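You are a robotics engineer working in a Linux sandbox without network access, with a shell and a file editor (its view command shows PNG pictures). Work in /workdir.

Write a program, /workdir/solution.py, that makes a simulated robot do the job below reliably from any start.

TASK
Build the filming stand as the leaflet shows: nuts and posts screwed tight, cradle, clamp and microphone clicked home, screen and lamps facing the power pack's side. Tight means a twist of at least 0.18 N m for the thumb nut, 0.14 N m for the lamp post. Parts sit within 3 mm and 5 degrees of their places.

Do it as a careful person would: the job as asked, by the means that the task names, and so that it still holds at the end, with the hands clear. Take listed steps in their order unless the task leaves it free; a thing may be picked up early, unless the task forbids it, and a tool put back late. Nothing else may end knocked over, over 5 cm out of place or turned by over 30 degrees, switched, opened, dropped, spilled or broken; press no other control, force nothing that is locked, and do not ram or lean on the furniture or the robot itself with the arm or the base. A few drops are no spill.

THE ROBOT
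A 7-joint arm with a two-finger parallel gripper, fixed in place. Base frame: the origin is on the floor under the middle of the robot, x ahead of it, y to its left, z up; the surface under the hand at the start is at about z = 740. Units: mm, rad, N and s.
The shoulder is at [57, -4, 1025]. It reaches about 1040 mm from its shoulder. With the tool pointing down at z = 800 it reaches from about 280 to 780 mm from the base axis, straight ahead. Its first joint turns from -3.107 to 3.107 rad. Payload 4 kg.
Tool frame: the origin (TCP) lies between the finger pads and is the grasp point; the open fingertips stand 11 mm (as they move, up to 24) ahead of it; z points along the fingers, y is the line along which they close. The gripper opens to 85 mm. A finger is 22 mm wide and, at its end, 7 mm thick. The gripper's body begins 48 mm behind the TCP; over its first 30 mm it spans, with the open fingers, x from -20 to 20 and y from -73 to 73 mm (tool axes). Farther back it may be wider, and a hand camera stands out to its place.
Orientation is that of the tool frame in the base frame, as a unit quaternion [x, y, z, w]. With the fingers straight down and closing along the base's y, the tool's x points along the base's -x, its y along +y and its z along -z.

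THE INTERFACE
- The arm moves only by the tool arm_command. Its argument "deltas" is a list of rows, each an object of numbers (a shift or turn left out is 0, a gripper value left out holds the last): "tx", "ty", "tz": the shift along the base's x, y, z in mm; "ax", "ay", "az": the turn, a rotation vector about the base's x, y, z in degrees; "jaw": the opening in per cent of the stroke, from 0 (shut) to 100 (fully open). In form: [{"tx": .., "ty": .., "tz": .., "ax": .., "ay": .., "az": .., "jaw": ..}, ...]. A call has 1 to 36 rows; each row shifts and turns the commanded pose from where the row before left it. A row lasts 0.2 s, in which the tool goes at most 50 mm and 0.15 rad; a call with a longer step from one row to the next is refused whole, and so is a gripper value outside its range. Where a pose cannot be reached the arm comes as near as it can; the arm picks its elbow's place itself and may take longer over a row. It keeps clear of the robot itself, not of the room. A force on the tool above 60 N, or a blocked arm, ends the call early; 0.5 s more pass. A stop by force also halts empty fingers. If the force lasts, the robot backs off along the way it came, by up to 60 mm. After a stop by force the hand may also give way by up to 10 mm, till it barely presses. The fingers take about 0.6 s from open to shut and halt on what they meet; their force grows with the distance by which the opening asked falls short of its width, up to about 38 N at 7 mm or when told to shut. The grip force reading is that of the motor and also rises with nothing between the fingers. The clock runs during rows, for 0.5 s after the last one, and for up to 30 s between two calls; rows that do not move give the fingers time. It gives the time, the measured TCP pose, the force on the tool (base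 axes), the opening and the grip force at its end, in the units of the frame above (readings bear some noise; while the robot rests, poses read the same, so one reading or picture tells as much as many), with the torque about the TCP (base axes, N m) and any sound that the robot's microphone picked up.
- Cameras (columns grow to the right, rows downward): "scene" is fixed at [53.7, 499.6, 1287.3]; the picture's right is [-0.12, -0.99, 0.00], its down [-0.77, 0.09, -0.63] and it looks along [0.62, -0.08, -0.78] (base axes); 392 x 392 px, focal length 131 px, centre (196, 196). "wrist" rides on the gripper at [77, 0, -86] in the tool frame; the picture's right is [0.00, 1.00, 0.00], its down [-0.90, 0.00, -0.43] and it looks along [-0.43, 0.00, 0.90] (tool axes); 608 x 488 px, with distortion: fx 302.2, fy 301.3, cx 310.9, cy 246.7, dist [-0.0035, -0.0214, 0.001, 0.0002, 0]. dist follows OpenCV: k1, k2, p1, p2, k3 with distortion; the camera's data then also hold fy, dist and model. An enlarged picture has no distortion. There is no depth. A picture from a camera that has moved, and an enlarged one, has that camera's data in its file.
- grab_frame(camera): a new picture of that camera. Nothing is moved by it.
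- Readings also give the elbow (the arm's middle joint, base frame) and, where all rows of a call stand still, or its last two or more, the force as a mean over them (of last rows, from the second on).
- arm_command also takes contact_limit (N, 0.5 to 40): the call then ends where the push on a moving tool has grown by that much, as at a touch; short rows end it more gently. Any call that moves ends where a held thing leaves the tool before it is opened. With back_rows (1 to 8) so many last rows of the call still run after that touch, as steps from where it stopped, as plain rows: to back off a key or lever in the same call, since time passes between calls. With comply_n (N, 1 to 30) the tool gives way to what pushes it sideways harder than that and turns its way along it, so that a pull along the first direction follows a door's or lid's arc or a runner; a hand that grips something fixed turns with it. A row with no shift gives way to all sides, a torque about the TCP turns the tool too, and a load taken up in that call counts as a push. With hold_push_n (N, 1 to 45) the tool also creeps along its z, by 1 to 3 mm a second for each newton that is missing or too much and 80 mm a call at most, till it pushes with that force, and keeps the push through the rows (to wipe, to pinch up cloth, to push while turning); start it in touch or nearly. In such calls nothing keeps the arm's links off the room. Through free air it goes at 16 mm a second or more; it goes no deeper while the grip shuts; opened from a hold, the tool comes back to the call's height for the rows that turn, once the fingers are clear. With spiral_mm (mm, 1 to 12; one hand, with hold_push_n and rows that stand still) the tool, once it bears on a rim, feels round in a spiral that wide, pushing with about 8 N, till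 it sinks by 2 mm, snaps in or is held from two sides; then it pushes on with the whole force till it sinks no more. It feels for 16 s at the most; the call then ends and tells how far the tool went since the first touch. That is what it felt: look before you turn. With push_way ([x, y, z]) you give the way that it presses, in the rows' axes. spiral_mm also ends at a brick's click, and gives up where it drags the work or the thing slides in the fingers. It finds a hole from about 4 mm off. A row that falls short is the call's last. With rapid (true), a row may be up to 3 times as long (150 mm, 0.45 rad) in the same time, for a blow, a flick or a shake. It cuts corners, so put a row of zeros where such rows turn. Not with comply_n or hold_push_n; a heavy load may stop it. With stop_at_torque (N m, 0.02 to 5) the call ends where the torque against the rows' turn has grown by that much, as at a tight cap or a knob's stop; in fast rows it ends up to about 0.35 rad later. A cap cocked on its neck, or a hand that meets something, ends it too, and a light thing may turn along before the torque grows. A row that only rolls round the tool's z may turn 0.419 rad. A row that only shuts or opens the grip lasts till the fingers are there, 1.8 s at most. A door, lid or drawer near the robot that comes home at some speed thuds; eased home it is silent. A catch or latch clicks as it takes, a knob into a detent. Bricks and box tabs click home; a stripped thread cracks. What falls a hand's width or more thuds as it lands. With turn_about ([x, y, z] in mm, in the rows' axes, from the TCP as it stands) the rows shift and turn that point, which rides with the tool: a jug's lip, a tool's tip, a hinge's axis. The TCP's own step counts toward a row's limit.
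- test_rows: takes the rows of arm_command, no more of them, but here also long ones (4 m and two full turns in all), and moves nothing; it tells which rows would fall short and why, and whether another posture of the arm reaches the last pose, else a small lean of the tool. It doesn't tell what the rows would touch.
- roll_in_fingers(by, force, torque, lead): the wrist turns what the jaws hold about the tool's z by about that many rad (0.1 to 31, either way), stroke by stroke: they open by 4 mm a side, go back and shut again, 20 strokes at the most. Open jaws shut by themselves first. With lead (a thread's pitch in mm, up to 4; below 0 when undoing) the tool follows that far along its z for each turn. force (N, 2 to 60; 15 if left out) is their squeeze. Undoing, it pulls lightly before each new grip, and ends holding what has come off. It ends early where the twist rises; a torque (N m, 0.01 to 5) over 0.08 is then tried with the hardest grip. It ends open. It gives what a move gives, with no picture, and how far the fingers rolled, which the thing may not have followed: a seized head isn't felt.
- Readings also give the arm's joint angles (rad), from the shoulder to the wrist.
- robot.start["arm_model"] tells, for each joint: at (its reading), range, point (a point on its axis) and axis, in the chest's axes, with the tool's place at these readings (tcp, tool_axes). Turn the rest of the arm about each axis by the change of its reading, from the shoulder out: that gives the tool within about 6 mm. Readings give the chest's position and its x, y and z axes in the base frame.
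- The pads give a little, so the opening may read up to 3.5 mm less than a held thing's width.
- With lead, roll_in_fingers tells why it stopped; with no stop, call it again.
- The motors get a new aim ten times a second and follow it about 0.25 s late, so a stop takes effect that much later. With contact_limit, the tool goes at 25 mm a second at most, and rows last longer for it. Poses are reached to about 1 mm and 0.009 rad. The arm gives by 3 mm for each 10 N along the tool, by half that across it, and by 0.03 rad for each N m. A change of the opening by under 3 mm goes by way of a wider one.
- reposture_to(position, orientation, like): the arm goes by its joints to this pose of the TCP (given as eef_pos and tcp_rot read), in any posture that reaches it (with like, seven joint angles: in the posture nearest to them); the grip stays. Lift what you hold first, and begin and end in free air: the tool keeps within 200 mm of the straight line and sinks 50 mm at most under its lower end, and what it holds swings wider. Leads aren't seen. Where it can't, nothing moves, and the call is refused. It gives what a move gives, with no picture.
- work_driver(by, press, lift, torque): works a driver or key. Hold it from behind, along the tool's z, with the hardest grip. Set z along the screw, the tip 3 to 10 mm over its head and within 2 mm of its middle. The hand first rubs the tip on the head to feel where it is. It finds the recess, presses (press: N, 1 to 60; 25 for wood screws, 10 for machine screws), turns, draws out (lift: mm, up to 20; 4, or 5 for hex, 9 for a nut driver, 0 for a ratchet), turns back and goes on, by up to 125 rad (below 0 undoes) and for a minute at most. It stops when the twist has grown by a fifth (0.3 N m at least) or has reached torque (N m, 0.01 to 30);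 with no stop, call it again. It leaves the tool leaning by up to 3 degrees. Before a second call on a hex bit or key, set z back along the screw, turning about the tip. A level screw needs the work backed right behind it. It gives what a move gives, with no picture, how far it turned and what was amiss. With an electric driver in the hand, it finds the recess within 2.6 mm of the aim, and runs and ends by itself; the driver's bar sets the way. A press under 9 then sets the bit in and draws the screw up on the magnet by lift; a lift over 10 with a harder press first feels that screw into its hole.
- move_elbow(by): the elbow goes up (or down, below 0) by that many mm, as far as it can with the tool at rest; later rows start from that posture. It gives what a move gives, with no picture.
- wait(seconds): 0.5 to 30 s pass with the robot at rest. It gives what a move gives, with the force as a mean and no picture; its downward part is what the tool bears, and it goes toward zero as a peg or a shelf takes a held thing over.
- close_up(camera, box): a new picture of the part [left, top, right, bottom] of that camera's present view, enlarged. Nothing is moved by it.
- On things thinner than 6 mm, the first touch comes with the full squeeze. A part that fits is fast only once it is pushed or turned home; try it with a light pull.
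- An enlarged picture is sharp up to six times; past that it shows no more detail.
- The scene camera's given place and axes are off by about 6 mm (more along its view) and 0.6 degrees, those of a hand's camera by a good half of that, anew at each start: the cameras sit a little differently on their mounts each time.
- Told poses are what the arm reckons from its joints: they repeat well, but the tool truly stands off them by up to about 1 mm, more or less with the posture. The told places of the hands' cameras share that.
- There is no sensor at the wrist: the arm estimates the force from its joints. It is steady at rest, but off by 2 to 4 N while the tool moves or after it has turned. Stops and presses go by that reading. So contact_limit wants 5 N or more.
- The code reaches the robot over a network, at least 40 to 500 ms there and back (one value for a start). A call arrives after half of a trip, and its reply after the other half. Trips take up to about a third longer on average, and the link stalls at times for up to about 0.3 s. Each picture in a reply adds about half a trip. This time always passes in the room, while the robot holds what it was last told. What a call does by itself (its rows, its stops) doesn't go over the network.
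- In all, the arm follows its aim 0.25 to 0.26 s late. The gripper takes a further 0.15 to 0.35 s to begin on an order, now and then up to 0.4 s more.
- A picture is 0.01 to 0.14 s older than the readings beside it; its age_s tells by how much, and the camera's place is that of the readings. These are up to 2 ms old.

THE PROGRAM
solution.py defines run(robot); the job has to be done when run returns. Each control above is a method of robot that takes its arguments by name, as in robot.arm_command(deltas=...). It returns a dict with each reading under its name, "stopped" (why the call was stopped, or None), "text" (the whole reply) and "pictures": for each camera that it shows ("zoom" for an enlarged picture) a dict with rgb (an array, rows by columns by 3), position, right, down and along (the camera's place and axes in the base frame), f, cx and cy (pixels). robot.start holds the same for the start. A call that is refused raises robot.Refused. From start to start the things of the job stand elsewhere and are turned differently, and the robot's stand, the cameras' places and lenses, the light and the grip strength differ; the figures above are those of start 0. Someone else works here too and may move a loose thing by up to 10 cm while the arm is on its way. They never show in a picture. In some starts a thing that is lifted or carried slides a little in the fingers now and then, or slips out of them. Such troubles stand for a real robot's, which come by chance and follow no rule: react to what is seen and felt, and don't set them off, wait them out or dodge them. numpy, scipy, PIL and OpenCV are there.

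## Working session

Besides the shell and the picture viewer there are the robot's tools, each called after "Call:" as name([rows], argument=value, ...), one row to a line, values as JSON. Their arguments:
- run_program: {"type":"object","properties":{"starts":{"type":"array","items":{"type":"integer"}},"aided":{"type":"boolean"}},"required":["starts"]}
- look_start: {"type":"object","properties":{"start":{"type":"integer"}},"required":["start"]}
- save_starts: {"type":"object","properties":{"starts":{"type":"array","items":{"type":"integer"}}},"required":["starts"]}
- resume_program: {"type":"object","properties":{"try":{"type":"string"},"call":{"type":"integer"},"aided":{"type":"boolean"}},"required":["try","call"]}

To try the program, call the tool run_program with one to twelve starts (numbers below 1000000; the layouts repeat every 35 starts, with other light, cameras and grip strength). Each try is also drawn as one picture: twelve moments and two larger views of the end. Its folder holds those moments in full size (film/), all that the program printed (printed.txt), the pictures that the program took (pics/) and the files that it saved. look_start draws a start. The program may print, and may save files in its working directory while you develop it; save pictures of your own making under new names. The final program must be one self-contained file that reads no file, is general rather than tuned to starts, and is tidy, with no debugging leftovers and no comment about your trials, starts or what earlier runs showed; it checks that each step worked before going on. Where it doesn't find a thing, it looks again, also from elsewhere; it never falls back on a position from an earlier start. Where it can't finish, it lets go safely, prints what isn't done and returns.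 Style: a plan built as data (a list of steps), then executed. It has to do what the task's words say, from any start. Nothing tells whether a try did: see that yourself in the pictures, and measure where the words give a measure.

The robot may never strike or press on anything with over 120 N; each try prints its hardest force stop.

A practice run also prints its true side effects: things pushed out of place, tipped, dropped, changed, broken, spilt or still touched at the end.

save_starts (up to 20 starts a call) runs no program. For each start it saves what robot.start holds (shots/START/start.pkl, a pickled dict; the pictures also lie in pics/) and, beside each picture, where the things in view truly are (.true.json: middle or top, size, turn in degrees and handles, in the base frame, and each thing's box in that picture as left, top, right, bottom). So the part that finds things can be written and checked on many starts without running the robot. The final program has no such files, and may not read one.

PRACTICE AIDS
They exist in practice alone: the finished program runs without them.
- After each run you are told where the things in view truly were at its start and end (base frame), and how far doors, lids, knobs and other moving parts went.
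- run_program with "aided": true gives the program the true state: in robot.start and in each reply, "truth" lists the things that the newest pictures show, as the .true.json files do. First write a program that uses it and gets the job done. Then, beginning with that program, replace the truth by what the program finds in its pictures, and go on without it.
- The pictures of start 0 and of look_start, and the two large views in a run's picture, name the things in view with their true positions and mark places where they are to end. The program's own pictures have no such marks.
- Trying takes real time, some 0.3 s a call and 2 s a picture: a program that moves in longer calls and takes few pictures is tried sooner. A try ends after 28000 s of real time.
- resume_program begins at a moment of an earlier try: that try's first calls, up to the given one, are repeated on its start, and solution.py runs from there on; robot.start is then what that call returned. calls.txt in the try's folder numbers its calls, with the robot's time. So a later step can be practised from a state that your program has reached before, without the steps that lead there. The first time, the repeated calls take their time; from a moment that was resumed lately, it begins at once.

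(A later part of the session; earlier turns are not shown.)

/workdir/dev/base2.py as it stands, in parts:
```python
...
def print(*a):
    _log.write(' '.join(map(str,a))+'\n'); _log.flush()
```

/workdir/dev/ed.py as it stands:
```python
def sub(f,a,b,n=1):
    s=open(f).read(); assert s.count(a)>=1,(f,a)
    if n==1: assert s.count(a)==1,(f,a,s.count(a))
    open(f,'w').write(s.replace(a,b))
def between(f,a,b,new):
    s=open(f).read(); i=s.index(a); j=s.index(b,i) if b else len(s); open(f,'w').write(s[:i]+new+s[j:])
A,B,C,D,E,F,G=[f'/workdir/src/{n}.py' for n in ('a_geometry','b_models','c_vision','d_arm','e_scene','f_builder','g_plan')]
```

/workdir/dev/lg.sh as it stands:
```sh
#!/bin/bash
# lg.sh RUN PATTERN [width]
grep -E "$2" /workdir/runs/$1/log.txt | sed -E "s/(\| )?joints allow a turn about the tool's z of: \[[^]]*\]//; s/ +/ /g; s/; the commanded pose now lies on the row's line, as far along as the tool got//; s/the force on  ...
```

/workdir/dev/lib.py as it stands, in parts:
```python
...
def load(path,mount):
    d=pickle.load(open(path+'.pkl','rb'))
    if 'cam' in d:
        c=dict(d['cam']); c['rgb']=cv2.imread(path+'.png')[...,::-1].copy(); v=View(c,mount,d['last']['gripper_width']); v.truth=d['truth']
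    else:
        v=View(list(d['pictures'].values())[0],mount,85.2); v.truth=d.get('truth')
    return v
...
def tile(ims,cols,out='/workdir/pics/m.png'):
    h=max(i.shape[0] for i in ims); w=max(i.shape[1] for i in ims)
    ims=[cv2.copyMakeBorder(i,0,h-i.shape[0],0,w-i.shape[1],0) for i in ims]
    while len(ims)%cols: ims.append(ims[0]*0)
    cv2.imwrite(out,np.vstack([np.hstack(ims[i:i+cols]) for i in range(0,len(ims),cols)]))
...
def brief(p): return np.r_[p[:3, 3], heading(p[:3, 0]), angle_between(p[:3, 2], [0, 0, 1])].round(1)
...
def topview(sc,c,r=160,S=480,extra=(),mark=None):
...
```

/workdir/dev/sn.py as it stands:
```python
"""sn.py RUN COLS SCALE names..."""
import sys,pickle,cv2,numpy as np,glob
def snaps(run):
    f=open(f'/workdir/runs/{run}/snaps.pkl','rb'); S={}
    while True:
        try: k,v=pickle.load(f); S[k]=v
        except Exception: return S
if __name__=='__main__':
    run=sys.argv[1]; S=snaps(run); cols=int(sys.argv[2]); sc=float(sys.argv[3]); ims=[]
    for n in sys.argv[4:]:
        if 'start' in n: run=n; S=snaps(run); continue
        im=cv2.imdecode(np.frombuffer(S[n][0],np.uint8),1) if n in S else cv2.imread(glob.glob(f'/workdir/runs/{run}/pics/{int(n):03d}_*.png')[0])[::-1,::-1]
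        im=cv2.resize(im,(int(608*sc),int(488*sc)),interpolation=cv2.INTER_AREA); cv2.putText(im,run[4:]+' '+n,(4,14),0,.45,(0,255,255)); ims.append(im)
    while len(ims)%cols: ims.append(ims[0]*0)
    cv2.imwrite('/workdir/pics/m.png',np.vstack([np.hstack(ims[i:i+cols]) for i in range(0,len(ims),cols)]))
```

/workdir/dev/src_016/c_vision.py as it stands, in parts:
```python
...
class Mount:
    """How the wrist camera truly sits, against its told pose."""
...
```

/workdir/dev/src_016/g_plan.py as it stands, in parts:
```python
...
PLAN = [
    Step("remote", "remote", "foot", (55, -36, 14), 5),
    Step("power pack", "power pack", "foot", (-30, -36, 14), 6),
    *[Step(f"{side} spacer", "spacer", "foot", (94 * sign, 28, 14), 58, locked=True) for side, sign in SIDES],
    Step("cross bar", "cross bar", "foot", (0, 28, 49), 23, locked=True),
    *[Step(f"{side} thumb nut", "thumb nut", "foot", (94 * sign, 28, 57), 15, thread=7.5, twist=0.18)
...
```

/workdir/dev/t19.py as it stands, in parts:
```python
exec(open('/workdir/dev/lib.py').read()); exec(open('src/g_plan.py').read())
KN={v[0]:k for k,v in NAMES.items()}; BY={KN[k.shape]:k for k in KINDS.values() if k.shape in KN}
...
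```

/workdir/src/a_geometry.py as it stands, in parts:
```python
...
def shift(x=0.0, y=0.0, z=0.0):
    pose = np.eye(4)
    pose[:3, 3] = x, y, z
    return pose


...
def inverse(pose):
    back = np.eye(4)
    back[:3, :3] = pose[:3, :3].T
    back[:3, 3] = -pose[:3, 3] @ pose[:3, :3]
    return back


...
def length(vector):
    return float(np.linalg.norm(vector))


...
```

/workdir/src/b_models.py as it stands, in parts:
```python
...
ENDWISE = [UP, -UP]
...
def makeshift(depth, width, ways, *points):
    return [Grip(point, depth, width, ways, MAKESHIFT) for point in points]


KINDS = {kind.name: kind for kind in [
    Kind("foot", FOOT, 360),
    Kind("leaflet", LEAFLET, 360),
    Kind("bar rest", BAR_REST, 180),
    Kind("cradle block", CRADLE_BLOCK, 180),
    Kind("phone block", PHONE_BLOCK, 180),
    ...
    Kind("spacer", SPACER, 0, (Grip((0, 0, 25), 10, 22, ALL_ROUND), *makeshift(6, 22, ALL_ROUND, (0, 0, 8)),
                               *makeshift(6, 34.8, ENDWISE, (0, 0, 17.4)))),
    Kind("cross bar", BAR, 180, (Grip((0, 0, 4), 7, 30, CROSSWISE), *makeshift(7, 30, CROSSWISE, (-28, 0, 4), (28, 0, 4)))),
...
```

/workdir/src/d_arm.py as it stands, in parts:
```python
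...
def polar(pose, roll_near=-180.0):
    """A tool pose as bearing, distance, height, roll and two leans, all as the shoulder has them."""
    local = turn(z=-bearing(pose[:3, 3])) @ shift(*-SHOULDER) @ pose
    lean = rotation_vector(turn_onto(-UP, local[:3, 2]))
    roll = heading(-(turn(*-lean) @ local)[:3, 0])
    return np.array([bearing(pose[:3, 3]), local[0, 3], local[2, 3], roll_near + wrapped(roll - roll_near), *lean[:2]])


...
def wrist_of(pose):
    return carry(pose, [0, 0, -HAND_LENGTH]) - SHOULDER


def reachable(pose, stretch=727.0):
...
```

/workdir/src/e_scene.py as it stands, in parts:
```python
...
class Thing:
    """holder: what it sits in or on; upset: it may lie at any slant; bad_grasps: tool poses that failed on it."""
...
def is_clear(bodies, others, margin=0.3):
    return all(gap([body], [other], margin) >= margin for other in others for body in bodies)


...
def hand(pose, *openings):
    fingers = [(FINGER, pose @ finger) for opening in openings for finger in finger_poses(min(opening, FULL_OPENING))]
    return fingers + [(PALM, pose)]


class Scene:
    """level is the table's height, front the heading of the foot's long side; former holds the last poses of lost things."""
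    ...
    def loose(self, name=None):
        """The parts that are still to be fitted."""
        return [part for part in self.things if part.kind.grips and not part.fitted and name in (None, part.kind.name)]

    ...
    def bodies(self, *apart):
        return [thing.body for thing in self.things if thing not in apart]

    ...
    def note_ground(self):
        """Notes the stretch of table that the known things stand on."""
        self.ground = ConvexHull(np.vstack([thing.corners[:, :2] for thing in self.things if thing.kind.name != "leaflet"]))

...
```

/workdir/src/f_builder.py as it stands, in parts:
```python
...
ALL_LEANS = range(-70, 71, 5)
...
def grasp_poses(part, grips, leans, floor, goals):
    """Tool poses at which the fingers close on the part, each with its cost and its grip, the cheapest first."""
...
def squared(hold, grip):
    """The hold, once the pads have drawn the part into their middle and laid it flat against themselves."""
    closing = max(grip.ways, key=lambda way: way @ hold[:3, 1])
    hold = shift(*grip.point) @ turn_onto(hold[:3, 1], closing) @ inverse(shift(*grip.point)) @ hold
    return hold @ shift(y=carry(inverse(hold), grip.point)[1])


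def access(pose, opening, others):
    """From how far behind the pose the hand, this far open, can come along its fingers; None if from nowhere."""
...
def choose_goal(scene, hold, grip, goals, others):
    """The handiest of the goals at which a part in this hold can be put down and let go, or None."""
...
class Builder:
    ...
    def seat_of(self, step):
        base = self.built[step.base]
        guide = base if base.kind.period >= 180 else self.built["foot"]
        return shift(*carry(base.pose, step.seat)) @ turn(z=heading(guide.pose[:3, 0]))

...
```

```bash
cd /workdir && python3 - <<'EOF'
exec(open('dev/ed.py').read())
sub(B,"*makeshift(6, 34.8, ENDWISE, (0, 0, 17.4)))),","*makeshift(6, 34.8, ENDWISE, (0, 0, 17.4))), 2),")
exec(open('/workdir/dev/lib.py').read()); exec(open('src/g_plan.py').read())
print([(k.name,k.count,sum(s.kind==k.name for s in PLAN)) for k in KINDS.values() if k.grips])
EOF
python3 dev/build.py dev
```

```text
[('remote', 1, 1), ('power pack', 1, 1), ('spacer', 2, 2), ('cross bar', 1, 1), ('thumb nut', 2, 2), ('lamp post', 2, 2), ('cradle', 1, 1), ('lamp', 2, 2), ('phone', 1, 1), ('filter', 2, 2), ('clamp', 1, 1), ('microphone', 1, 1), ('windscreen', 1, 1)]
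```

Call:
run_program(starts=[71,73,75,79,95,101], aided=true)

```text
start 71: the program ran to its end; ended at 1296 s after 528 calls; force stops 0; side effects: none; picture: runs/017_start71/film.png
truly, at the start (base frame, mm): cross bar middle [600.0, 481.0, 759.0], turned -42.0 degrees; spacer tube middle [221.0, 509.0, 757.0], turned 3.0 degrees; video lamp middle [642.0, 320.0, 764.0], turned 22.0 degrees; warm filter middle [772.0, 308.0, 775.0], turned -66.0 degrees; spacer tube middle [147.0, 688.0, 757.0], turned 80.0 degrees; video lamp middle [706.0, 147.0, 764.0], turned -34.0 degrees; warm filter middle [807.0, 232.0, 775.0], turned -66.0 degrees; filming phone middle [399.0, 695.0, 774.0], turned -59.0 degrees; foam windscreen middle [226.0, 396.0, 755.0], turned 123.0 degrees; power pack middle [626.0, 199.0, 752.0], turned -127.0 degrees; shutter remote middle [459.0, 236.0, 747.0], turned -148.0 degrees; thumb nut middle [343.0, 514.0, 747.0], turned -87.0 degrees; lamp post middle [623.0, 91.0, 768.0], turned -117.0 degrees; thumb nut middle [189.0, 550.0, 747.0], turned 49.0 degrees; lamp post middle [547.0, 232.0, 768.0], turned -136.0 degrees; phone cradle middle [323.0, 646.0, 778.0], turned 138.0 degrees
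truly, at the end (base frame, mm): cross bar middle [502.0, 417.0, 797.0], turned 135.0 degrees; spacer tube middle [568.0, 351.0, 771.0], turned 67.0 degrees; video lamp middle [605.0, 310.0, 866.0], turned -44.0 degrees; warm filter middle [597.0, 303.0, 875.0], turned -45.0 degrees; spacer tube middle [435.0, 484.0, 771.0], turned 51.0 degrees; video lamp middle [394.0, 519.0, 866.0], turned -45.0 degrees; warm filter middle [386.0, 510.0, 875.0], turned -45.0 degrees; filming phone middle [502.0, 417.0, 830.0], turned -45.0 degrees; foam windscreen middle [501.0, 417.0, 912.0], turned 121.0 degrees; power pack middle [436.0, 393.0, 766.0], turned -45.0 degrees; shutter remote middle [495.0, 333.0, 761.0], turned -132.0 degrees; thumb nut middle [436.0, 484.0, 804.0], turned -71.0 degrees; lamp post middle [397.0, 521.0, 825.0], turned -64.0 degrees; thumb nut middle [569.0, 351.0, 804.0], turned -16.0 degrees; lamp post middle [607.0, 313.0, 825.0], turned -121.0 degrees; phone cradle middle [502.0, 417.0, 816.0], turned 135.0 degrees

start 73: the program ran to its end; ended at 1636 s after 613 calls; force stops 0; side effects: none; picture: runs/017_start73/film.png
truly, at the start (base frame, mm): cross bar middle [471.0, 557.0, 759.0], turned -41.0 degrees; spacer tube middle [57.0, 593.0, 757.0], turned 133.0 degrees; video lamp middle [524.0, 250.0, 764.0], turned -132.0 degrees; warm filter middle [630.0, 381.0, 775.0], turned -51.0 degrees; spacer tube middle [234.0, 346.0, 757.0], turned 122.0 degrees; video lamp middle [624.0, 249.0, 764.0], turned 59.0 degrees; warm filter middle [683.0, 316.0, 775.0], turned -51.0 degrees; filming phone middle [252.0, 803.0, 774.0], turned -43.0 degrees; foam windscreen middle [13.0, 643.0, 755.0], turned -38.0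 degrees; power pack middle [495.0, 349.0, 752.0], turned -146.0 degrees; shutter remote middle [720.0, 401.0, 747.0], turned -131.0 degrees; thumb nut middle [185.0, 532.0, 747.0], turned -47.0 degrees; lamp post middle [247.0, 409.0, 768.0], turned 104.0 degrees; thumb nut middle [192.0, 451.0, 747.0], turned 74.0 degrees; lamp post middle [436.0, 264.0, 768.0], turned 63.0 degrees; phone cradle middle [185.0, 725.0, 771.0], turned -42.0 degrees
truly, at the end (base frame, mm): cross bar middle [361.0, 487.0, 797.0], turned -45.0 degrees; spacer tube middle [294.0, 554.0, 771.0], turned 116.0 degrees; video lamp middle [463.0, 381.0, 866.0], turned -45.0 degrees; warm filter middle [244.0, 580.0, 875.0], turned 136.0 degrees; spacer tube middle [427.0, 421.0, 771.0], turned 129.0 degrees; video lamp middle [253.0, 589.0, 866.0], turned -44.0 degrees; warm filter middle [455.0, 373.0, 875.0], turned 135.0 degrees; filming phone middle [360.0, 488.0, 830.0], turned -45.0 degrees; foam windscreen middle [360.0, 488.0, 912.0], turned -51.0 degrees; power pack middle [294.0, 464.0, 766.0], turned -44.0 degrees; shutter remote middle [355.0, 404.0, 761.0], turned -103.0 degrees; thumb nut middle [294.0, 554.0, 804.0], turned -91.0 degrees; lamp post middle [256.0, 591.0, 825.0], turned 137.0 degrees; thumb nut middle [427.0, 421.0, 804.0], turned -4.0 degrees; lamp post middle [466.0, 383.0, 825.0], turned 75.0 degrees; phone cradle middle [361.0, 487.0, 816.0], turned -45.0 degrees

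start 75: the program ran to its end; ended at 1781 s after 630 calls; force stops 0; side effects: none; picture: runs/017_start75/film.png
truly, at the start (base frame, mm): cross bar middle [468.0, 454.0, 759.0], turned -45.0 degrees; spacer tube middle [347.0, 222.0, 757.0], turned 119.0 degrees; video lamp middle [517.0, 266.0, 764.0], turned -122.0 degrees; warm filter middle [691.0, 310.0, 775.0], turned -41.0 degrees; spacer tube middle [149.0, 432.0, 757.0], turned 152.0 degrees; video lamp middle [578.0, 42.0, 764.0], turned 103.0 degrees; warm filter middle [754.0, 255.0, 775.0], turned -41.0 degrees; filming phone middle [254.0, 683.0, 774.0], turned -33.0 degrees; foam windscreen middle [43.0, 497.0, 755.0], turned 144.0 degrees; power pack middle [830.0, 349.0, 752.0], turned 22.0 degrees; shutter remote middle [583.0, 219.0, 747.0], turned 56.0 degrees; thumb nut middle [394.0, 186.0, 747.0], turned -119.0 degrees; lamp post middle [647.0, 257.0, 768.0], turned 164.0 degrees; thumb nut middle [182.0, 466.0, 747.0], turned 43.0 degrees; lamp post middle [530.0, 164.0, 768.0], turned -124.0 degrees; phone cradle middle [242.0, 581.0, 771.0], turned -45.0 degrees
truly, at the end (base frame, mm): cross bar middle [395.0, 382.0, 797.0], turned -45.0 degrees; spacer tube middle [462.0, 316.0, 771.0], turned 114.0 degrees; video lamp middle [287.0, 484.0, 866.0], turned -45.0 degrees; warm filter middle [279.0, 475.0, 875.0], turned 135.0 degrees; spacer tube middle [328.0, 447.0, 771.0], turned 141.0 degrees; video lamp middle [498.0, 275.0, 866.0], turned -45.0 degrees; warm filter middle [490.0, 268.0, 875.0], turned -45.0 degrees; filming phone middle [395.0, 382.0, 830.0], turned -45.0 degrees; foam windscreen middle [395.0, 383.0, 912.0], turned 115.0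 degrees; power pack middle [329.0, 358.0, 766.0], turned 135.0 degrees; shutter remote middle [389.0, 297.0, 761.0], turned 100.0 degrees; thumb nut middle [462.0, 316.0, 804.0], turned -98.0 degrees; lamp post middle [500.0, 278.0, 825.0], turned 170.0 degrees; thumb nut middle [329.0, 448.0, 804.0], turned -21.0 degrees; lamp post middle [290.0, 486.0, 825.0], turned -73.0 degrees; phone cradle middle [395.0, 382.0, 816.0], turned -45.0 degrees

start 79: the program ran to its end; ended at 1560 s after 629 calls; force stops 0; side effects: none; picture: runs/017_start79/film.png
truly, at the start (base frame, mm): cross bar middle [550.0, 431.0, 759.0], turned -43.0 degrees; spacer tube middle [467.0, 618.0, 757.0], turned -49.0 degrees; video lamp middle [698.0, 205.0, 764.0], turned -175.0 degrees; warm filter middle [760.0, 318.0, 775.0], turned -58.0 degrees; spacer tube middle [172.0, 672.0, 757.0], turned 85.0 degrees; video lamp middle [841.0, 150.0, 764.0], turned 149.0 degrees; warm filter middle [804.0, 246.0, 775.0], turned -58.0 degrees; filming phone middle [336.0, 671.0, 774.0], turned -50.0 degrees; foam windscreen middle [296.0, 483.0, 755.0], turned -176.0 degrees; power pack middle [371.0, 231.0, 752.0], turned 44.0 degrees; shutter remote middle [556.0, 124.0, 747.0], turned -126.0 degrees; thumb nut middle [107.0, 495.0, 747.0], turned 102.0 degrees; lamp post middle [628.0, 38.0, 768.0], turned 177.0 degrees; thumb nut middle [160.0, 532.0, 747.0], turned -52.0 degrees; lamp post middle [766.0, 167.0, 768.0], turned 37.0 degrees; phone cradle middle [312.0, 581.0, 771.0], turned -45.0 degrees
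truly, at the end (base frame, mm): cross bar middle [465.0, 381.0, 797.0], turned 135.0 degrees; video lamp middle [568.0, 275.0, 866.0], turned -46.0 degrees; warm filter middle [560.0, 267.0, 875.0], turned -45.0 degrees; spacer tube middle [399.0, 448.0, 771.0], turned 72.0 degrees; video lamp middle [358.0, 483.0, 866.0], turned -45.0 degrees; warm filter middle [350.0, 475.0, 875.0], turned -45.0 degrees; filming phone middle [465.0, 382.0, 830.0], turned -45.0 degrees; foam windscreen middle [465.0, 381.0, 912.0], turned 108.0 degrees; power pack middle [399.0, 357.0, 766.0], turned 135.0 degrees; shutter remote middle [459.0, 297.0, 761.0], turned -96.0 degrees; thumb nut middle [400.0, 448.0, 804.0], turned 58.0 degrees; lamp post middle [570.0, 277.0, 825.0], turned -163.0 degrees; thumb nut middle [532.0, 314.0, 804.0], turned -129.0 degrees; lamp post middle [360.0, 486.0, 825.0], turned 108.0 degrees; phone cradle middle [465.0, 381.0, 816.0], turned -45.0 degrees; top clamp middle [465.0, 382.0, 863.0], turned 135.0 degrees

start 95: the program ran to its end; ended at 1690 s after 577 calls; force stops 0; side effects: none; picture: runs/017_start95/film.png
truly, at the start (base frame, mm): cross bar middle [514.0, 557.0, 759.0], turned -50.0 degrees; spacer tube middle [233.0, 567.0, 757.0], turned -16.0 degrees; video lamp middle [477.0, 285.0, 764.0], turned -172.0 degrees; warm filter middle [735.0, 503.0, 775.0], turned -70.0 degrees; spacer tube middle [322.0, 294.0, 757.0], turned -102.0 degrees; video lamp middle [512.0, 190.0, 764.0], turned 143.0 degrees; warm filter middle [764.0, 424.0, 775.0], turned -70.0 degrees; filming phone middle [338.0, 766.0, 774.0], turned -45.0 degrees; foam windscreen middle [147.0, 488.0, 755.0], turned 132.0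 degrees; power pack middle [572.0, 116.0, 752.0], turned -139.0 degrees; shutter remote middle [708.0, 333.0, 747.0], turned -178.0 degrees; thumb nut middle [75.0, 661.0, 747.0], turned -136.0 degrees; lamp post middle [586.0, 207.0, 768.0], turned 24.0 degrees; thumb nut middle [261.0, 472.0, 747.0], turned 25.0 degrees; lamp post middle [342.0, 345.0, 768.0], turned 84.0 degrees; phone cradle middle [281.0, 673.0, 771.0], turned -48.0 degrees
truly, at the end (base frame, mm): cross bar middle [431.0, 488.0, 797.0], turned -45.0 degrees; spacer tube middle [365.0, 554.0, 771.0], turned -16.0 degrees; video lamp middle [533.0, 381.0, 866.0], turned -45.0 degrees; warm filter middle [735.0, 503.0, 775.0], turned -70.0 degrees; spacer tube middle [498.0, 422.0, 771.0], turned -98.0 degrees; video lamp middle [324.0, 590.0, 866.0], turned -45.0 degrees; warm filter middle [764.0, 424.0, 775.0], turned -70.0 degrees; filming phone middle [338.0, 766.0, 774.0], turned -45.0 degrees; foam windscreen middle [147.0, 488.0, 755.0], turned 132.0 degrees; power pack middle [365.0, 464.0, 766.0], turned -45.0 degrees; shutter remote middle [425.0, 404.0, 761.0], turned -144.0 degrees; thumb nut middle [365.0, 555.0, 804.0], turned 170.0 degrees; lamp post middle [536.0, 384.0, 825.0], turned 72.0 degrees; thumb nut middle [498.0, 421.0, 804.0], turned -11.0 degrees; phone cradle middle [431.0, 488.0, 816.0], turned -45.0 degrees; top clamp middle [374.0, 378.0, 751.0], turned -54.0 degrees
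Not done: left filter, right filter, phone, clamp, microphone, windscreen (the filter can't be grasped where it is)

start 101: the program ran to its end; ended at 1305 s after 509 calls; force stops 0; side effects: none; picture: runs/017_start101/film.png
truly, at the start (base frame, mm): cross bar middle [781.0, 16.0, 759.0], turned -91.0 degrees; spacer tube middle [553.0, 421.0, 757.0], turned -92.0 degrees; video lamp middle [576.0, -278.0, 764.0], turned 88.0 degrees; warm filter middle [777.0, -230.0, 775.0], turned -91.0 degrees; spacer tube middle [878.0, 316.0, 757.0], turned -5.0 degrees; video lamp middle [533.0, -141.0, 764.0], turned -142.0 degrees; warm filter middle [776.0, -314.0, 775.0], turned -91.0 degrees; filming phone middle [786.0, 324.0, 774.0], turned -90.0 degrees; foam windscreen middle [469.0, 191.0, 755.0], turned 63.0 degrees; power pack middle [441.0, -96.0, 752.0], turned 28.0 degrees; shutter remote middle [639.0, -205.0, 747.0], turned 32.0 degrees; thumb nut middle [533.0, 234.0, 747.0], turned 94.0 degrees; lamp post middle [480.0, 102.0, 768.0], turned -150.0 degrees; thumb nut middle [530.0, 482.0, 747.0], turned 35.0 degrees; lamp post middle [601.0, -137.0, 768.0], turned 89.0 degrees; phone cradle middle [689.0, 319.0, 771.0], turned -107.0 degrees
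truly, at the end (base frame, mm): cross bar middle [650.0, 41.0, 797.0], turned -90.0 degrees; spacer tube middle [650.0, 134.0, 771.0], turned -108.0 degrees; video lamp middle [646.0, 188.0, 866.0], turned -88.0 degrees; warm filter middle [635.0, 187.0, 875.0], turned 90.0 degrees; spacer tube middle [650.0, -54.0, 771.0], turned -7.0 degrees; video lamp middle [647.0, -108.0, 866.0], turned -89.0 degrees; warm filter middle [635.0, -108.0, 875.0], turned -90.0 degrees; filming phone middle [650.0, 40.0, 830.0], turned -90.0 degrees; foam windscreen middle [650.0, 40.0, 912.0], turned 46.0 degrees; power pack middle [586.0, 70.0, 766.0], turned 90.0 degrees; shutter remote middle [586.0, -15.0, 761.0], turned 62.0 degrees; thumb nut middle [650.0, 134.0, 804.0], turned 13.0 degrees; lamp post middle [651.0, -107.0, 825.0], turned -168.0 degrees; thumb nut middle [650.0, -54.0, 804.0], turned -34.0 degrees; lamp post middle [649.0, 189.0, 825.0], turned 93.0 degrees; phone cradle middle [650.0, 41.0, 816.0], turned -90.0 degrees
```

```bash
cd /workdir; for s in 71 73 75 79 95 101; do echo "== $s"; bash dev/lg.sh 017_start$s "seek|TROUBLE|GONE|NOTE|UNDONE|pinned|glimpsed|blocked|SLID" 170; done
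```

```text
== 71
[327 841] pinned lamp 0.38 [609.9 185.5 739.3 -45.2 0.2] None v327b
[391 982] hold SLID [-2.16 -0.06 -0.19 0.02 -2.65 0.04] 0.42 0.59 v391a
== 73
[87 180] hold SLID [-0.65 -0.02 -0.51 -0. 0.11 0. ] 0.59 0.76 v87a
[119 235] TROUBLE the thumb nut has slipped out
[121 237] NOTE arm_command stopped in row 1: the held thing left the tool; 
[131 261] seek [184.33 530.52 758.92] [] ['thumb nut']
[131 261] glimpsed thumb nut 0.62 [184.4 529.3 741.5 -10.9 4.7]
[138 292] pinned thumb nut 0.85 [185.6 530.5 739.1 21.6 1.9] None v138b
[146 315] pinned thumb nut 0.76 [ 185.6 530.9 738.8 -101.3 1.8] None v146b
[346 945] hold SLID [-0.98 -0.03 3.56 0.01 -1.12 -0.02] 0.44 0.76 v346a
[370 992] NOTE arm_command stopped in row 9: the held thing left the tool; 
[370 992] TROUBLE the lamp has slipped out
[382 1022] seek [512.52 279.32 758.92] [] ['lamp']
[382 1022] glimpsed lamp 0.64 [608.7 169.5 760.6 58.2 88.4]
[388 1059] pinned lamp 0.58 [ 650.9 143.5 759.9 -121.8 91.3] None v388a
[400 1105] pinned lamp 0.58 [ 650.7 143.3 760. -121.9 91.3] None v400a
[402 1121] TROUBLE the lamp has moved
[420 1173] pinned lamp 0.56 [ 650.8 143.5 760.1 -121.9 91.3] None v420a
[428 1200] hold SLID [-2.73 0.02 1.25 -0.01 -2.34 0.01] 0.58 0.93 v428a
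[439 1227] pinned lamp 0.44 [ 561.2 286.8 739.5 -135.2 0.5] None v439a
== 75
[53 138] hold SLID [ 0.13 -0.02 3.46 -0. 0.1 0.02] 0.59 0.80 v53a
[132 298] TROUBLE the thumb nut has moved
[140 315] GONE ['thumb nut']
[146 332] seek [180.44 467.43 759.15] [] ['thumb nut']
[146 332] glimpsed thumb nut 0.78 [141.1 408.7 740.9 97.5 4.3]
[152 362] pinned thumb nut 0.90 [140.3 408.7 739.6 100.3 1.8] None v152a
[160 384] pinned thumb nut 0.94 [140.5 409. 739.6 100.5 0.4] None v160a
[351 982] pinned lamp 0.42 [629.7 167.6 787. 135.4 178.8] None v351a
[370 1056] pinned lamp 0.63 [627.3 150.5 752.6 -0.3 90.2] None v370a
[389 1112] pinned lamp 0.41 [629.2 175. 787.3 134.7 178.5] None v389a
[408 1195] pinned lamp 0.64 [650.8 189.4 753. 135.3 90.3] None v408a
[427 1248] pinned lamp 0.56 [635.2 175.1 739.5 -0.3 0.1] None v427a
== 79
[331 848] pinned lamp post 0.55 [693.5 123.3 739.8 52.2 0. ] None v331a
[437 1073] GONE ['lamp']
[443 1090] seek [840.8 151.53 759.13] [] ['lamp']
[443 1090] glimpsed lamp 0.56 [888.2 213.5 739.7 151.9 2.1]
[449 1136] pinned lamp 0.59 [887.6 212.1 739.6 151.8 0.2] None v449b
[457 1167] pinned lamp 0.57 [887.5 212. 739.8 151.9 0.3] None v457b
== 95
[49 138] TROUBLE the power pack has moved
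[57 155] GONE ['power pack']
[63 171] seek [570.72 116.06 759.19] [] ['power pack']
[63 171] glimpsed power pack 0.80 [620.2 84.7 740.1 42.6 1.5]
[69 190] pinned power pack 0.80 [620.2 85. 739.2 42.6 0.2] None v69a
[77 212] pinned power pack 0.76 [620.2 85.1 739.8 42.7 0.4] None v77a
[85 233] hold SLID [-0.04 -0.01 3.69 0.01 -0.17 0.12] 0.39 0.76 v85a
[201 513] TROUBLE the thumb nut has slipped out
[203 515] NOTE arm_command stopped in row 1: the held thing left the tool; 
[213 539] seek [259.56 472.17 759.19] [] ['thumb nut']
[213 539] glimpsed thumb nut 0.67 [256.9 473.1 740.7 51. 6.2]
[219 559] pinned thumb nut 0.88 [ 255.7 473.4 739.5 -153.4 1.6] None v219b
[227 583] pinned thumb nut 0.88 [ 255.6 473.4 739.4 -155.7 0.8] None v227b
[416 1111] TROUBLE the filter can't be grasped where it is
[436 1183] TROUBLE the filter can't be grasped where it is
[456 1255] TROUBLE the filter can't be grasped where it is
[476 1328] TROUBLE the filter can't be grasped where it is
[496 1395] TROUBLE the filter can't be grasped where it is
[516 1468] TROUBLE the filter can't be grasped where it is
[536 1539] TROUBLE the filter can't be grasped where it is
[556 1605] TROUBLE the filter can't be grasped where it is
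[576 1677] TROUBLE the filter can't be grasped where it is
== 101
```

```bash
cd /workdir && bash dev/lg.sh 017_start75 "^\[3[3-5][0-9] " 200 | head -50; bash dev/lg.sh 017_start73 "^\[(40[0-3]|42[0-9]) " 200; python3 dev/sn.py 017_start75 3 .65 v351a v389a v427a 017_start73 v402a v422a v424a
```

```text
[330 932] picture: pose off by [ 0.86 -0.23 -0.17 0.01 0.03 -0. ]
[330 932] measure cradle 2 [ 0.25 0.11 0.41 -0. 0. -0.07] 0.78 [0.8 1. ] v330a
[332 936] picture: pose off by [-0.64 -0.26 -0.29 0.02 0.03 0.03]
[332 936] measure cradle 3 [-0.02 -0.11 -0.12 -0. 0. 0.02] 0.72 [0.61 1. ] v332a
[333 939] shut [-0.28 0.32 0.13 0. 0. 0.05] F[-0.5, 0.1, 0.6] T[-0.14, -0.02, 0.0] w22.0 g29.7  
[334 941] lifted True F[-1.1, 0.1, -1.6] T[-0.08, -0.15, -0.11] w22.0 g29.8 
[335 945] travel [393.9 383.5 856.6 135.1 180. ] rows 5 10 None 
[336 945] picture: pose off by [-0.63 0.16 0.06 0.06 0.02 -0.02]
[336 945] hold [-0.04 0.1 -0.42 0.03 -0.1 -0.01] 0.60 0.60 v336a
[336 945] measure foot 1 [ 0.27 -0.11 0. -0. 0. -0. ] 0.82 [0.82 0.42] v336b
[336 945] measure cross bar 1 [ 0.07 0.07 -0. -0. -0. -0.03] 0.83 [0.83 0.16] v336c
[338 950] picture: pose off by [ 0.42 -0.36 -0.41 0.02 0.03 0.01]
[338 950] hold [-0. 0.04 -0.47 0.03 -0.07 0.05] 0.59 0.59 v338a
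[338 950] measure foot 2 [ 0.15 -0.14 0. -0. 0. 0.03] 0.82 [0.82 0.39] v338b
[338 950] measure cross bar 2 [ 0.05 0.06 -0. -0. -0. -0.02] 0.82 [0.82 0.24] v338c
[340 958] lowered True [-0.27 0.4 0.51 0.11 -0.04 0.01] F[-0.6, -0.3, -1.6] T[-0.11, -0.11, 0.2] w22.0 g29.8 | heard: snap | stopped in row 11: force
[343 961] picture: pose off by [ 0.42 0.58 0.41 -0.02 -0.01 0.03]
[343 961] measure cradle 1 [-0.31 0.26 0. -0. -0. 0.02] 0.79 [0.79 1. ] v343a
[343 961] seated cradle [-0.31 0.26 0. ] -0.05 0.00
[343 961] SAVED 343 real 1624 cpu 167
[343 961] STEP left lamp
[344 965] travel [627.1 165. 933.1 96.2 180. ] rows 1 9 None 
[345 965] picture: pose off by [ 0.58 -0.65 -0.21 -0.02 -0.09 0.14]
[346 973] travel [ 627.1 165. 848.1 -143.8 180. ] rows 1 32 None 
[347 973] picture: pose off by [-0.39 -0.43 0.83 -0.08 -0.22 -0.36]
[348 978] travel [627.1 165. 848.1 -43.8 180. ] rows 1 14 None 
[349 978] picture: pose off by [ 0.54 -0.01 0.4 0.04 0.02 0.01]
[350 982] travel [627.1 165. 848.1 56.2 180. ] rows 1 14 None 
[351 982] picture: pose off by [ 0.63 0.18 -0.18 0.06 0.06 -0.02]
[351 982] pinned lamp 0.42 [629.7 167.6 787. 135.4 178.8] None v351a
[351 982] grasp cost inf None
[351 982] grasp cost 110.54 ((0, 0, 36), 56, 76, array([ 17.58, 614.31, -256.78, -150.74, -18.79, 18.22]), array([ 0. , 0. , 18.5]), False)
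[351 982] grasp cost 41.20 ((0, 0, 36), 56, 76, array([ 18.67, 598.55, -261.36, -108.61, -37.91, 12.76]), array([ 0. , 0. , 18.5]), False)
[351 982] grasp cost 46.05 ((0, 0, 36), 56, 76, array([ 18.27, 592.24, -261.05, -243.21, -31.24, -15.78]), array([ 0. , 0. , 18.5]), False)
[351 982] grasp cost 42.71 ((0, 0, 36), 56, 76, array([ 17.5 , 575.08, -261.36, -17.44, -11.99, -38.16]), array([ 0. , 0. , 18.5]), False)
[351 982] grasp cost 46.91 ((0, 0, 36), 56, 76, array([ 15.91, 584.82, -261.05, -150.85, 17.05, -30.57]), array([ 0. , 0. , 18.5]), False)
[351 982] grasp cost 41.76 ((0, 0, 36), 56, 76, array([ 15.23, 587.73, -261.36, -285.17, 38.61, -10.47]), array([ 0. , 0. , 18.5]), False)
[351 982] grasp cost 46.99 ((0, 0, 36), 56, 76, array([ 15.26, 609.23, -261.05, -60.2 , 30.37, 17.39]), array([ 0. , 0. , 18.5]), False)
[351 982] grasp cost 119.29 ((0, 0, 14), 56, 76, array([ 16.98, 588.81, -258.82, -197.81, 11.22, 22.68]), array([ 0. , 0. , 18.5]), False)
[351 982] grasp cost 129.37 ((0, 0, 36), 26.4, 46.4, array([ 18.44, 584.6 , -248.8 , -247.11, -48.46, -14.1 ]), array([ 0. , 0. , 18.5]), False)
[351 982] grasp cost 62.28 ((0, 0, 36), 26.4, 46.4, array([ 17.19, 569.49, -248.71, -197.13, -14.72, -47.78]), array([ 0. , 0. , 18.5]), False)
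[351 982] grasp cost 76.16 ((0, 0, 36), 26.4, 46.4, array([ 15.36, 568.25, -249.46, -330.3 , 27.25, -47.77]), array([ 0. , 0. , 18.5]), False)
[351 982] grasp cost 64.06 ((0, 0, 36), 26.4, 46.4, array([ 14.14, 581.4 , -248.71, -104.08, 48.5 , -12.16]), array([ 0. , 0. , 18.5]), False)
[351 982] grasp cost inf None
[351 982] grasp cost inf None
[351 982] grasp cost inf None
[351 982] grasp cost 87.79 ((0, 0, 36), 26.4, 46.4, array([ 18.27, 599.58, -248.73, -286.34, -48.83, 11.27]), array([ 0. , 0. , 18.5]), False)
[351 982] grasp cost 45.48 ((0, 0, 36), 56, 76, array([ 15.91, 584.82, -257.95, -150.85, 17.05, -30.57]), array([ 0. , 0. , 18.5]), False)
[351 982] grasp cost 41.76 ((0, 0, 36), 56, 76, array([ 15.23, 587.73, -258.49, -285.17, 38.61, -10.47]), array([ 0. , 0. , 18.5]), False)
[351 982] grasp cost 46.99 ((0, 0, 36), 56, 76, array([ 15.26, 609.23, -257.95, -60.2 , 30.37, 17.39]), array([ 0. , 0. , 18.5]), False)
[400 1105] picture: pose off by [0.45 0.49 0.65 0.12 0.02 0. ]
[400 1105] pinned lamp 0.58 [ 650.7 143.3 760. -121.9 91.3] None v400a
[400 1105] grasp cost 42.36 ((0, 0, 36), 56, 76, array([ 16.64, 578.83, -258.1 , -228.48, -30.05, -26.41]), array([ 0. , 0. , 18.5]), False)
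[401 1121] travel [591.7 180.1 799.1 -31.8 140. ] rows 1 8 None 
[402 1121] picture: pose off by [ 0.25 -0.49 -0.25 0.02 0.19 0.08]
[402 1121] measure lamp 4 [-0.05 -0.22 0.23 0. -0. -0.02] 0.72 [0.4 1. ] v402a
[402 1121] TROUBLE the lamp has moved
[420 1173] picture: pose off by [ 0.24 0.27 0.21 0.01 0.29 -0.01]
[420 1173] pinned lamp 0.56 [ 650.8 143.5 760.1 -121.9 91.3] None v420a
[420 1173] grasp cost 42.29 ((0, 0, 36), 56, 76, array([ 16.65, 578.97, -257.99, -228.48, -30.03, -26.42]), array([ 0. , 0. , 18.5]), False)
[421 1189] travel [591.8 180.2 799.2 -31.8 140. ] rows 1 8 None 
[422 1189] picture: pose off by [ 0.29 -0.43 -0.77 -0.07 -0.06 0.02]
[422 1189] measure lamp 4 [-0.04 -0.21 0.16 0. -0. 0.01] 0.73 [0.49 1. ] v422a
[424 1192] picture: pose off by [ 0.26 0.18 0.44 -0.08 -0.02 0. ]
[424 1192] measure lamp 5 [-0.01 -0.11 0.03 0. -0. -0.05] 0.67 [0.42 1. ] v424a
[425 1194] shut [-0.56 0.34 0.41 -0.04 -0.04 0.11] F[-1.2, -0.7, -0.2] T[-0.04, -0.24, 0.12] w55.9 g23.0  
[426 1196] lifted True F[0.6, 0.8, -1.2] T[-0.12, 0.03, -0.34] w55.9 g23.2 
[427 1200] travel [566.5 281.1 821.2 -45. 128.7] rows 3 15 None 
[428 1200] picture: pose off by [-0.65 -0.38 0.98 0.08 -0.07 -0.06]
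[428 1200] hold SLID [-2.73 0.02 1.25 -0.01 -2.34 0.01] 0.58 0.93 v428a
[429 1204] lowered True [ 0.69 0.46 2.09 0.14 0.16 -0.06] F[1.0, 1.0, 2.5] T[-0.15, -0.16, 0.08] w55.9 g22.9 | stopped in row 13: force
```

View /workdir/pics/m.png

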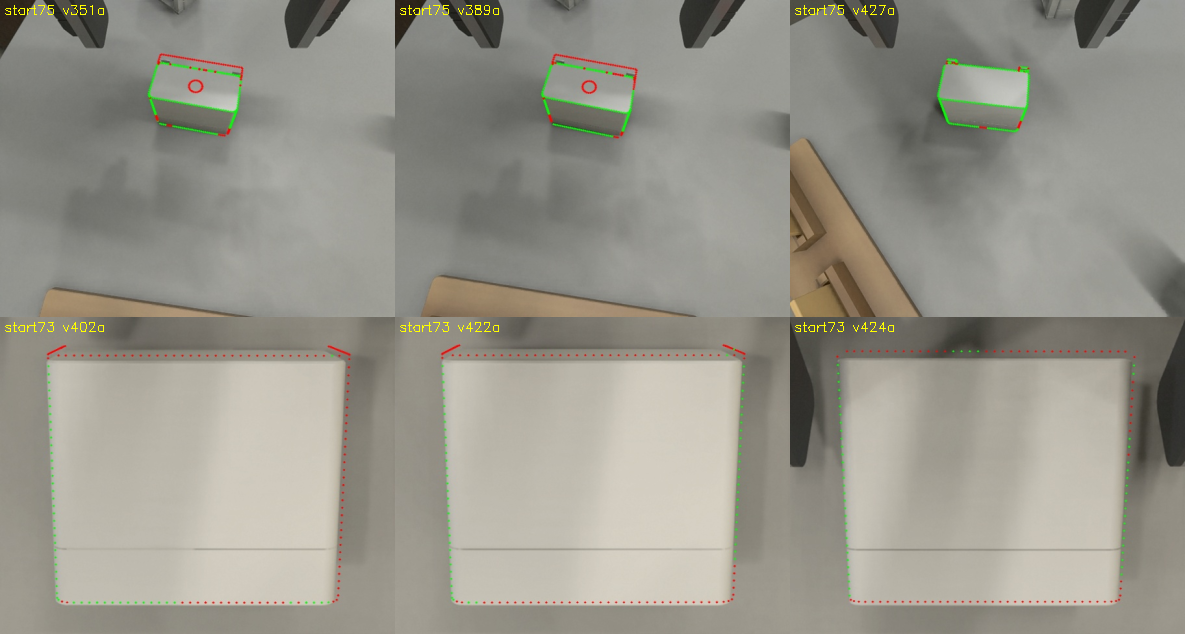

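```bash
cd /workdir && export OMP_NUM_THREADS=1 OPENBLAS_NUM_THREADS=1 && cat >> dev/lib.py <<'EOF'
def state_of(run,n=None):
    S=pickle.load(open(f'/workdir/runs/{run}/states.pkl','rb')); d=S[max(k for k in S if n is None or k<=n)]
    b=Builder.__new__(Builder); b.scene=sc=Scene(); sc.level=d['level']; sc.front=d.get('front',0); b.held=None
    T=sc.things=[Thing(KINDS[n],p,None,f) for n,p,h,f in d['things']]
    for t,x in zip(T,d['things']): t.holder=None if x[2] is None else T[x[2]]
    b.built={k:T[i] for k,i in d['built'].items()}; sc.note_ground()
    if 'ground' in d: sc.ground=ConvexHull(d['ground'])
    b.mount=Mount(); b.mount.pose=d['mount']; return b
def snap(*a): return ''
EOF
bash dev/lg.sh 017_start95 "^\[41[0-6] " 200 | grep -v "grasp cost" | head -30; cat > dev/t28.py <<'EOF'
exec(open('/workdir/dev/lib.py').read()); exec(open('src/g_plan.py').read())
from collections import Counter
b=state_of(sys.argv[1]); scene=b.scene; st=[s for s in PLAN if s.name not in b.built][0]
ims=[]
for part in scene.loose(st.kind):
    kind=part.kind; goals=np.array([b.seat_of(st)@t for t in kind.twins]); own=[part.body]; allo=scene.bodies(part); others=scene.bodies(part,part.holder)
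    print(brief(part.pose),polar(part.pose)[:2]); C=Counter()
    for cost,grip,pose in grasp_poses(part,kind.grips,ALL_LEANS,scene.level,goals):
        hold=inverse(part.pose)@pose; g=kind.grips.index(grip)
        if not is_clear(hand(pose, grip.width), allo): r='shut'
        elif not is_clear(hand(pose, grip.width+7), others): r='open'
        elif not is_clear(hand(part.pose @ squared(hold, grip), grip.width + 5), own, 1.5): r='own'
        elif not access(pose,grip.width+7,others): r='access'
        elif choose_goal(scene, squared(hold, grip), grip, goals, others) is None: r='goal'
        elif not reachable(shift(z=20)@pose,729): r='lift'
        else: r='OK'
        C[g,r]+=1
        if C[g,r]<3: print('  ',g,r,round(cost),polar(pose),length(wrist_of(pose)))
    print(sorted(C.items())); ims.append(topview(scene,part.middle-[80,30,0],260,mark=part))
tile(ims,2)
EOF
python3 dev/t28.py 017_start95
```

```text
[410 1095] picture: pose off by [ 0.15 0.11 -0.75 -0.39 0.01 -0.27]
[410 1095] measure foot 2 [-0.16 -0.11 0. 0. 0. 0.01] 0.84 [0.84 0.53] v410a
[410 1095] measure lamp 2 [ 0.21 0.15 0.4 0.57 -0.2 -0.08] 0.67 [0.74 1. ] v410b
[410 1095] seated right lamp [ 0.12 -0.09 0.37] -0.08 0.60
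[410 1095] SAVED 410 real 1840 cpu 198
[410 1095] STEP left filter
[411 1099] travel [688. 468. 934. 36.7 160. ] rows 1 6 None 
[412 1099] picture: pose off by [ 0.46 -0.59 -0.04 0.05 -0.07 0.22]
[413 1105] travel [ 700.3 477.2 891.7 -164.5 160. ] rows 1 22 None 
[414 1105] picture: pose off by [ 0.21 1.32 -0.03 -0.1 0.08 0.04]
[415 1111] travel [700.3 477.2 891.7 15.5 160. ] rows 1 25 None 
[416 1111] picture: pose off by [ 0.58 -1.31 -0.27 -0.2 0.16 -0.05]
[416 1111] measure filter block 3 [ 0.3 0.72 0. -0. 0. 0.03] 0.66 [0.64 0.92] v416a
[416 1111] measure filter 3 [ 0.37 0.12 -0.16 0.31 -0.12 0.26] 0.77 [0.77 0.76] v416b
[416 1111] TROUBLE the filter can't be grasped where it is
[734.6 502.8 745.2 -70.1   0. ] [ 36.7  841.36]
   1 shut 55 [  36.86  833.68 -211.59 -197.     -7.31  -23.91] 712.8071146329634
   1 shut 58 [  36.86  833.68 -211.59  -17.     -7.31  -23.91] 712.8071146329631
   2 shut 65 [  36.84  834.73 -254.96 -196.98   -7.3   -23.91] 710.936012938115
   3 shut 65 [  36.84  834.73 -232.96 -196.98   -7.3   -23.91] 712.0800398883237
   3 shut 68 [  36.84  834.73 -232.96  -16.98   -7.3   -23.91] 712.0800398883234
   2 shut 68 [  36.84  834.73 -254.96  -16.98   -7.3   -23.91] 710.9360129381148
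   1 open 98 [  36.65  834.44 -211.13 -195.38    2.08  -21.38] 725.6703902487767
   1 open 101 [  36.65  834.44 -211.13  -15.38    2.08  -21.38] 725.6703902487766
[((1, 'open'), 17), ((1, 'shut'), 300), ((2, 'shut'), 284), ((3, 'shut'), 309)]
[763.1 423.8 745.2 -70.1   0. ] [ 31.08 820.98]
   1 OK 50 [  31.17  814.6  -210.96 -191.31   -3.92  -19.61] 715.4631667366261
   1 OK 55 [  31.19  813.1  -211.59 -191.33   -4.91  -24.51] 688.6262173125385
   2 shut 60 [  31.15  815.48 -254.41 -191.29   -3.92  -19.61] 712.7629260560669
   3 goal 60 [  31.15  815.48 -232.41 -191.29   -3.92  -19.61] 714.23973991839
   1 own 60 [  31.21  811.66 -212.36 -191.35   -5.9   -29.41] 662.7725165151396
   2 shut 65 [  31.17  814.64 -252.06 -191.31   -3.92  -19.61] 712.0564358107064
   3 goal 65 [  31.17  814.64 -230.06 -191.31   -3.92  -19.61] 713.6071407198921
   1 own 65 [  31.23  810.29 -213.25 -191.37   -6.9   -34.31] 638.2299520373534
   1 shut 90 [  31.31  804.84 -219.31 -191.45  -11.91  -58.81] 548.1096538028427
   3 shut 95 [  31.26  807.81 -238.41 -191.4   -10.87  -53.91] 564.3978863114196
   1 shut 95 [  31.32  804.09 -220.78 -191.46  -12.91  -63.7 ] 539.1935698566423
   3 shut 100 [  31.29  805.8  -236.98 -191.43  -10.9   -53.91] 562.2937055787613
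   1 lift 108 [  31.42  813.67 -206.48 -192.97  -11.98  -17.83] 726.8665016909862
   1 access 136 [  31.54  805.17 -212.    -15.    -17.74  -41.96] 607.4997209894107
   1 access 141 [  31.56  803.79 -213.53  -15.44  -18.99  -46.76] 589.4021966697478
   3 access 141 [  31.41  809.24 -237.38  -15.28  -18.86  -46.81] 595.5732141546015
   3 access 146 [  31.46  807.45 -235.79  -15.33  -18.9   -46.79] 593.8128297894027
[((1, 'OK'), 110), ((1, 'access'), 4), ((1, 'lift'), 1), ((1, 'own'), 40), ((1, 'shut'), 56), ((2, 'shut'), 200), ((3, 'access'), 4), ((3, 'goal'), 143), ((3, 'shut'), 61)]
```

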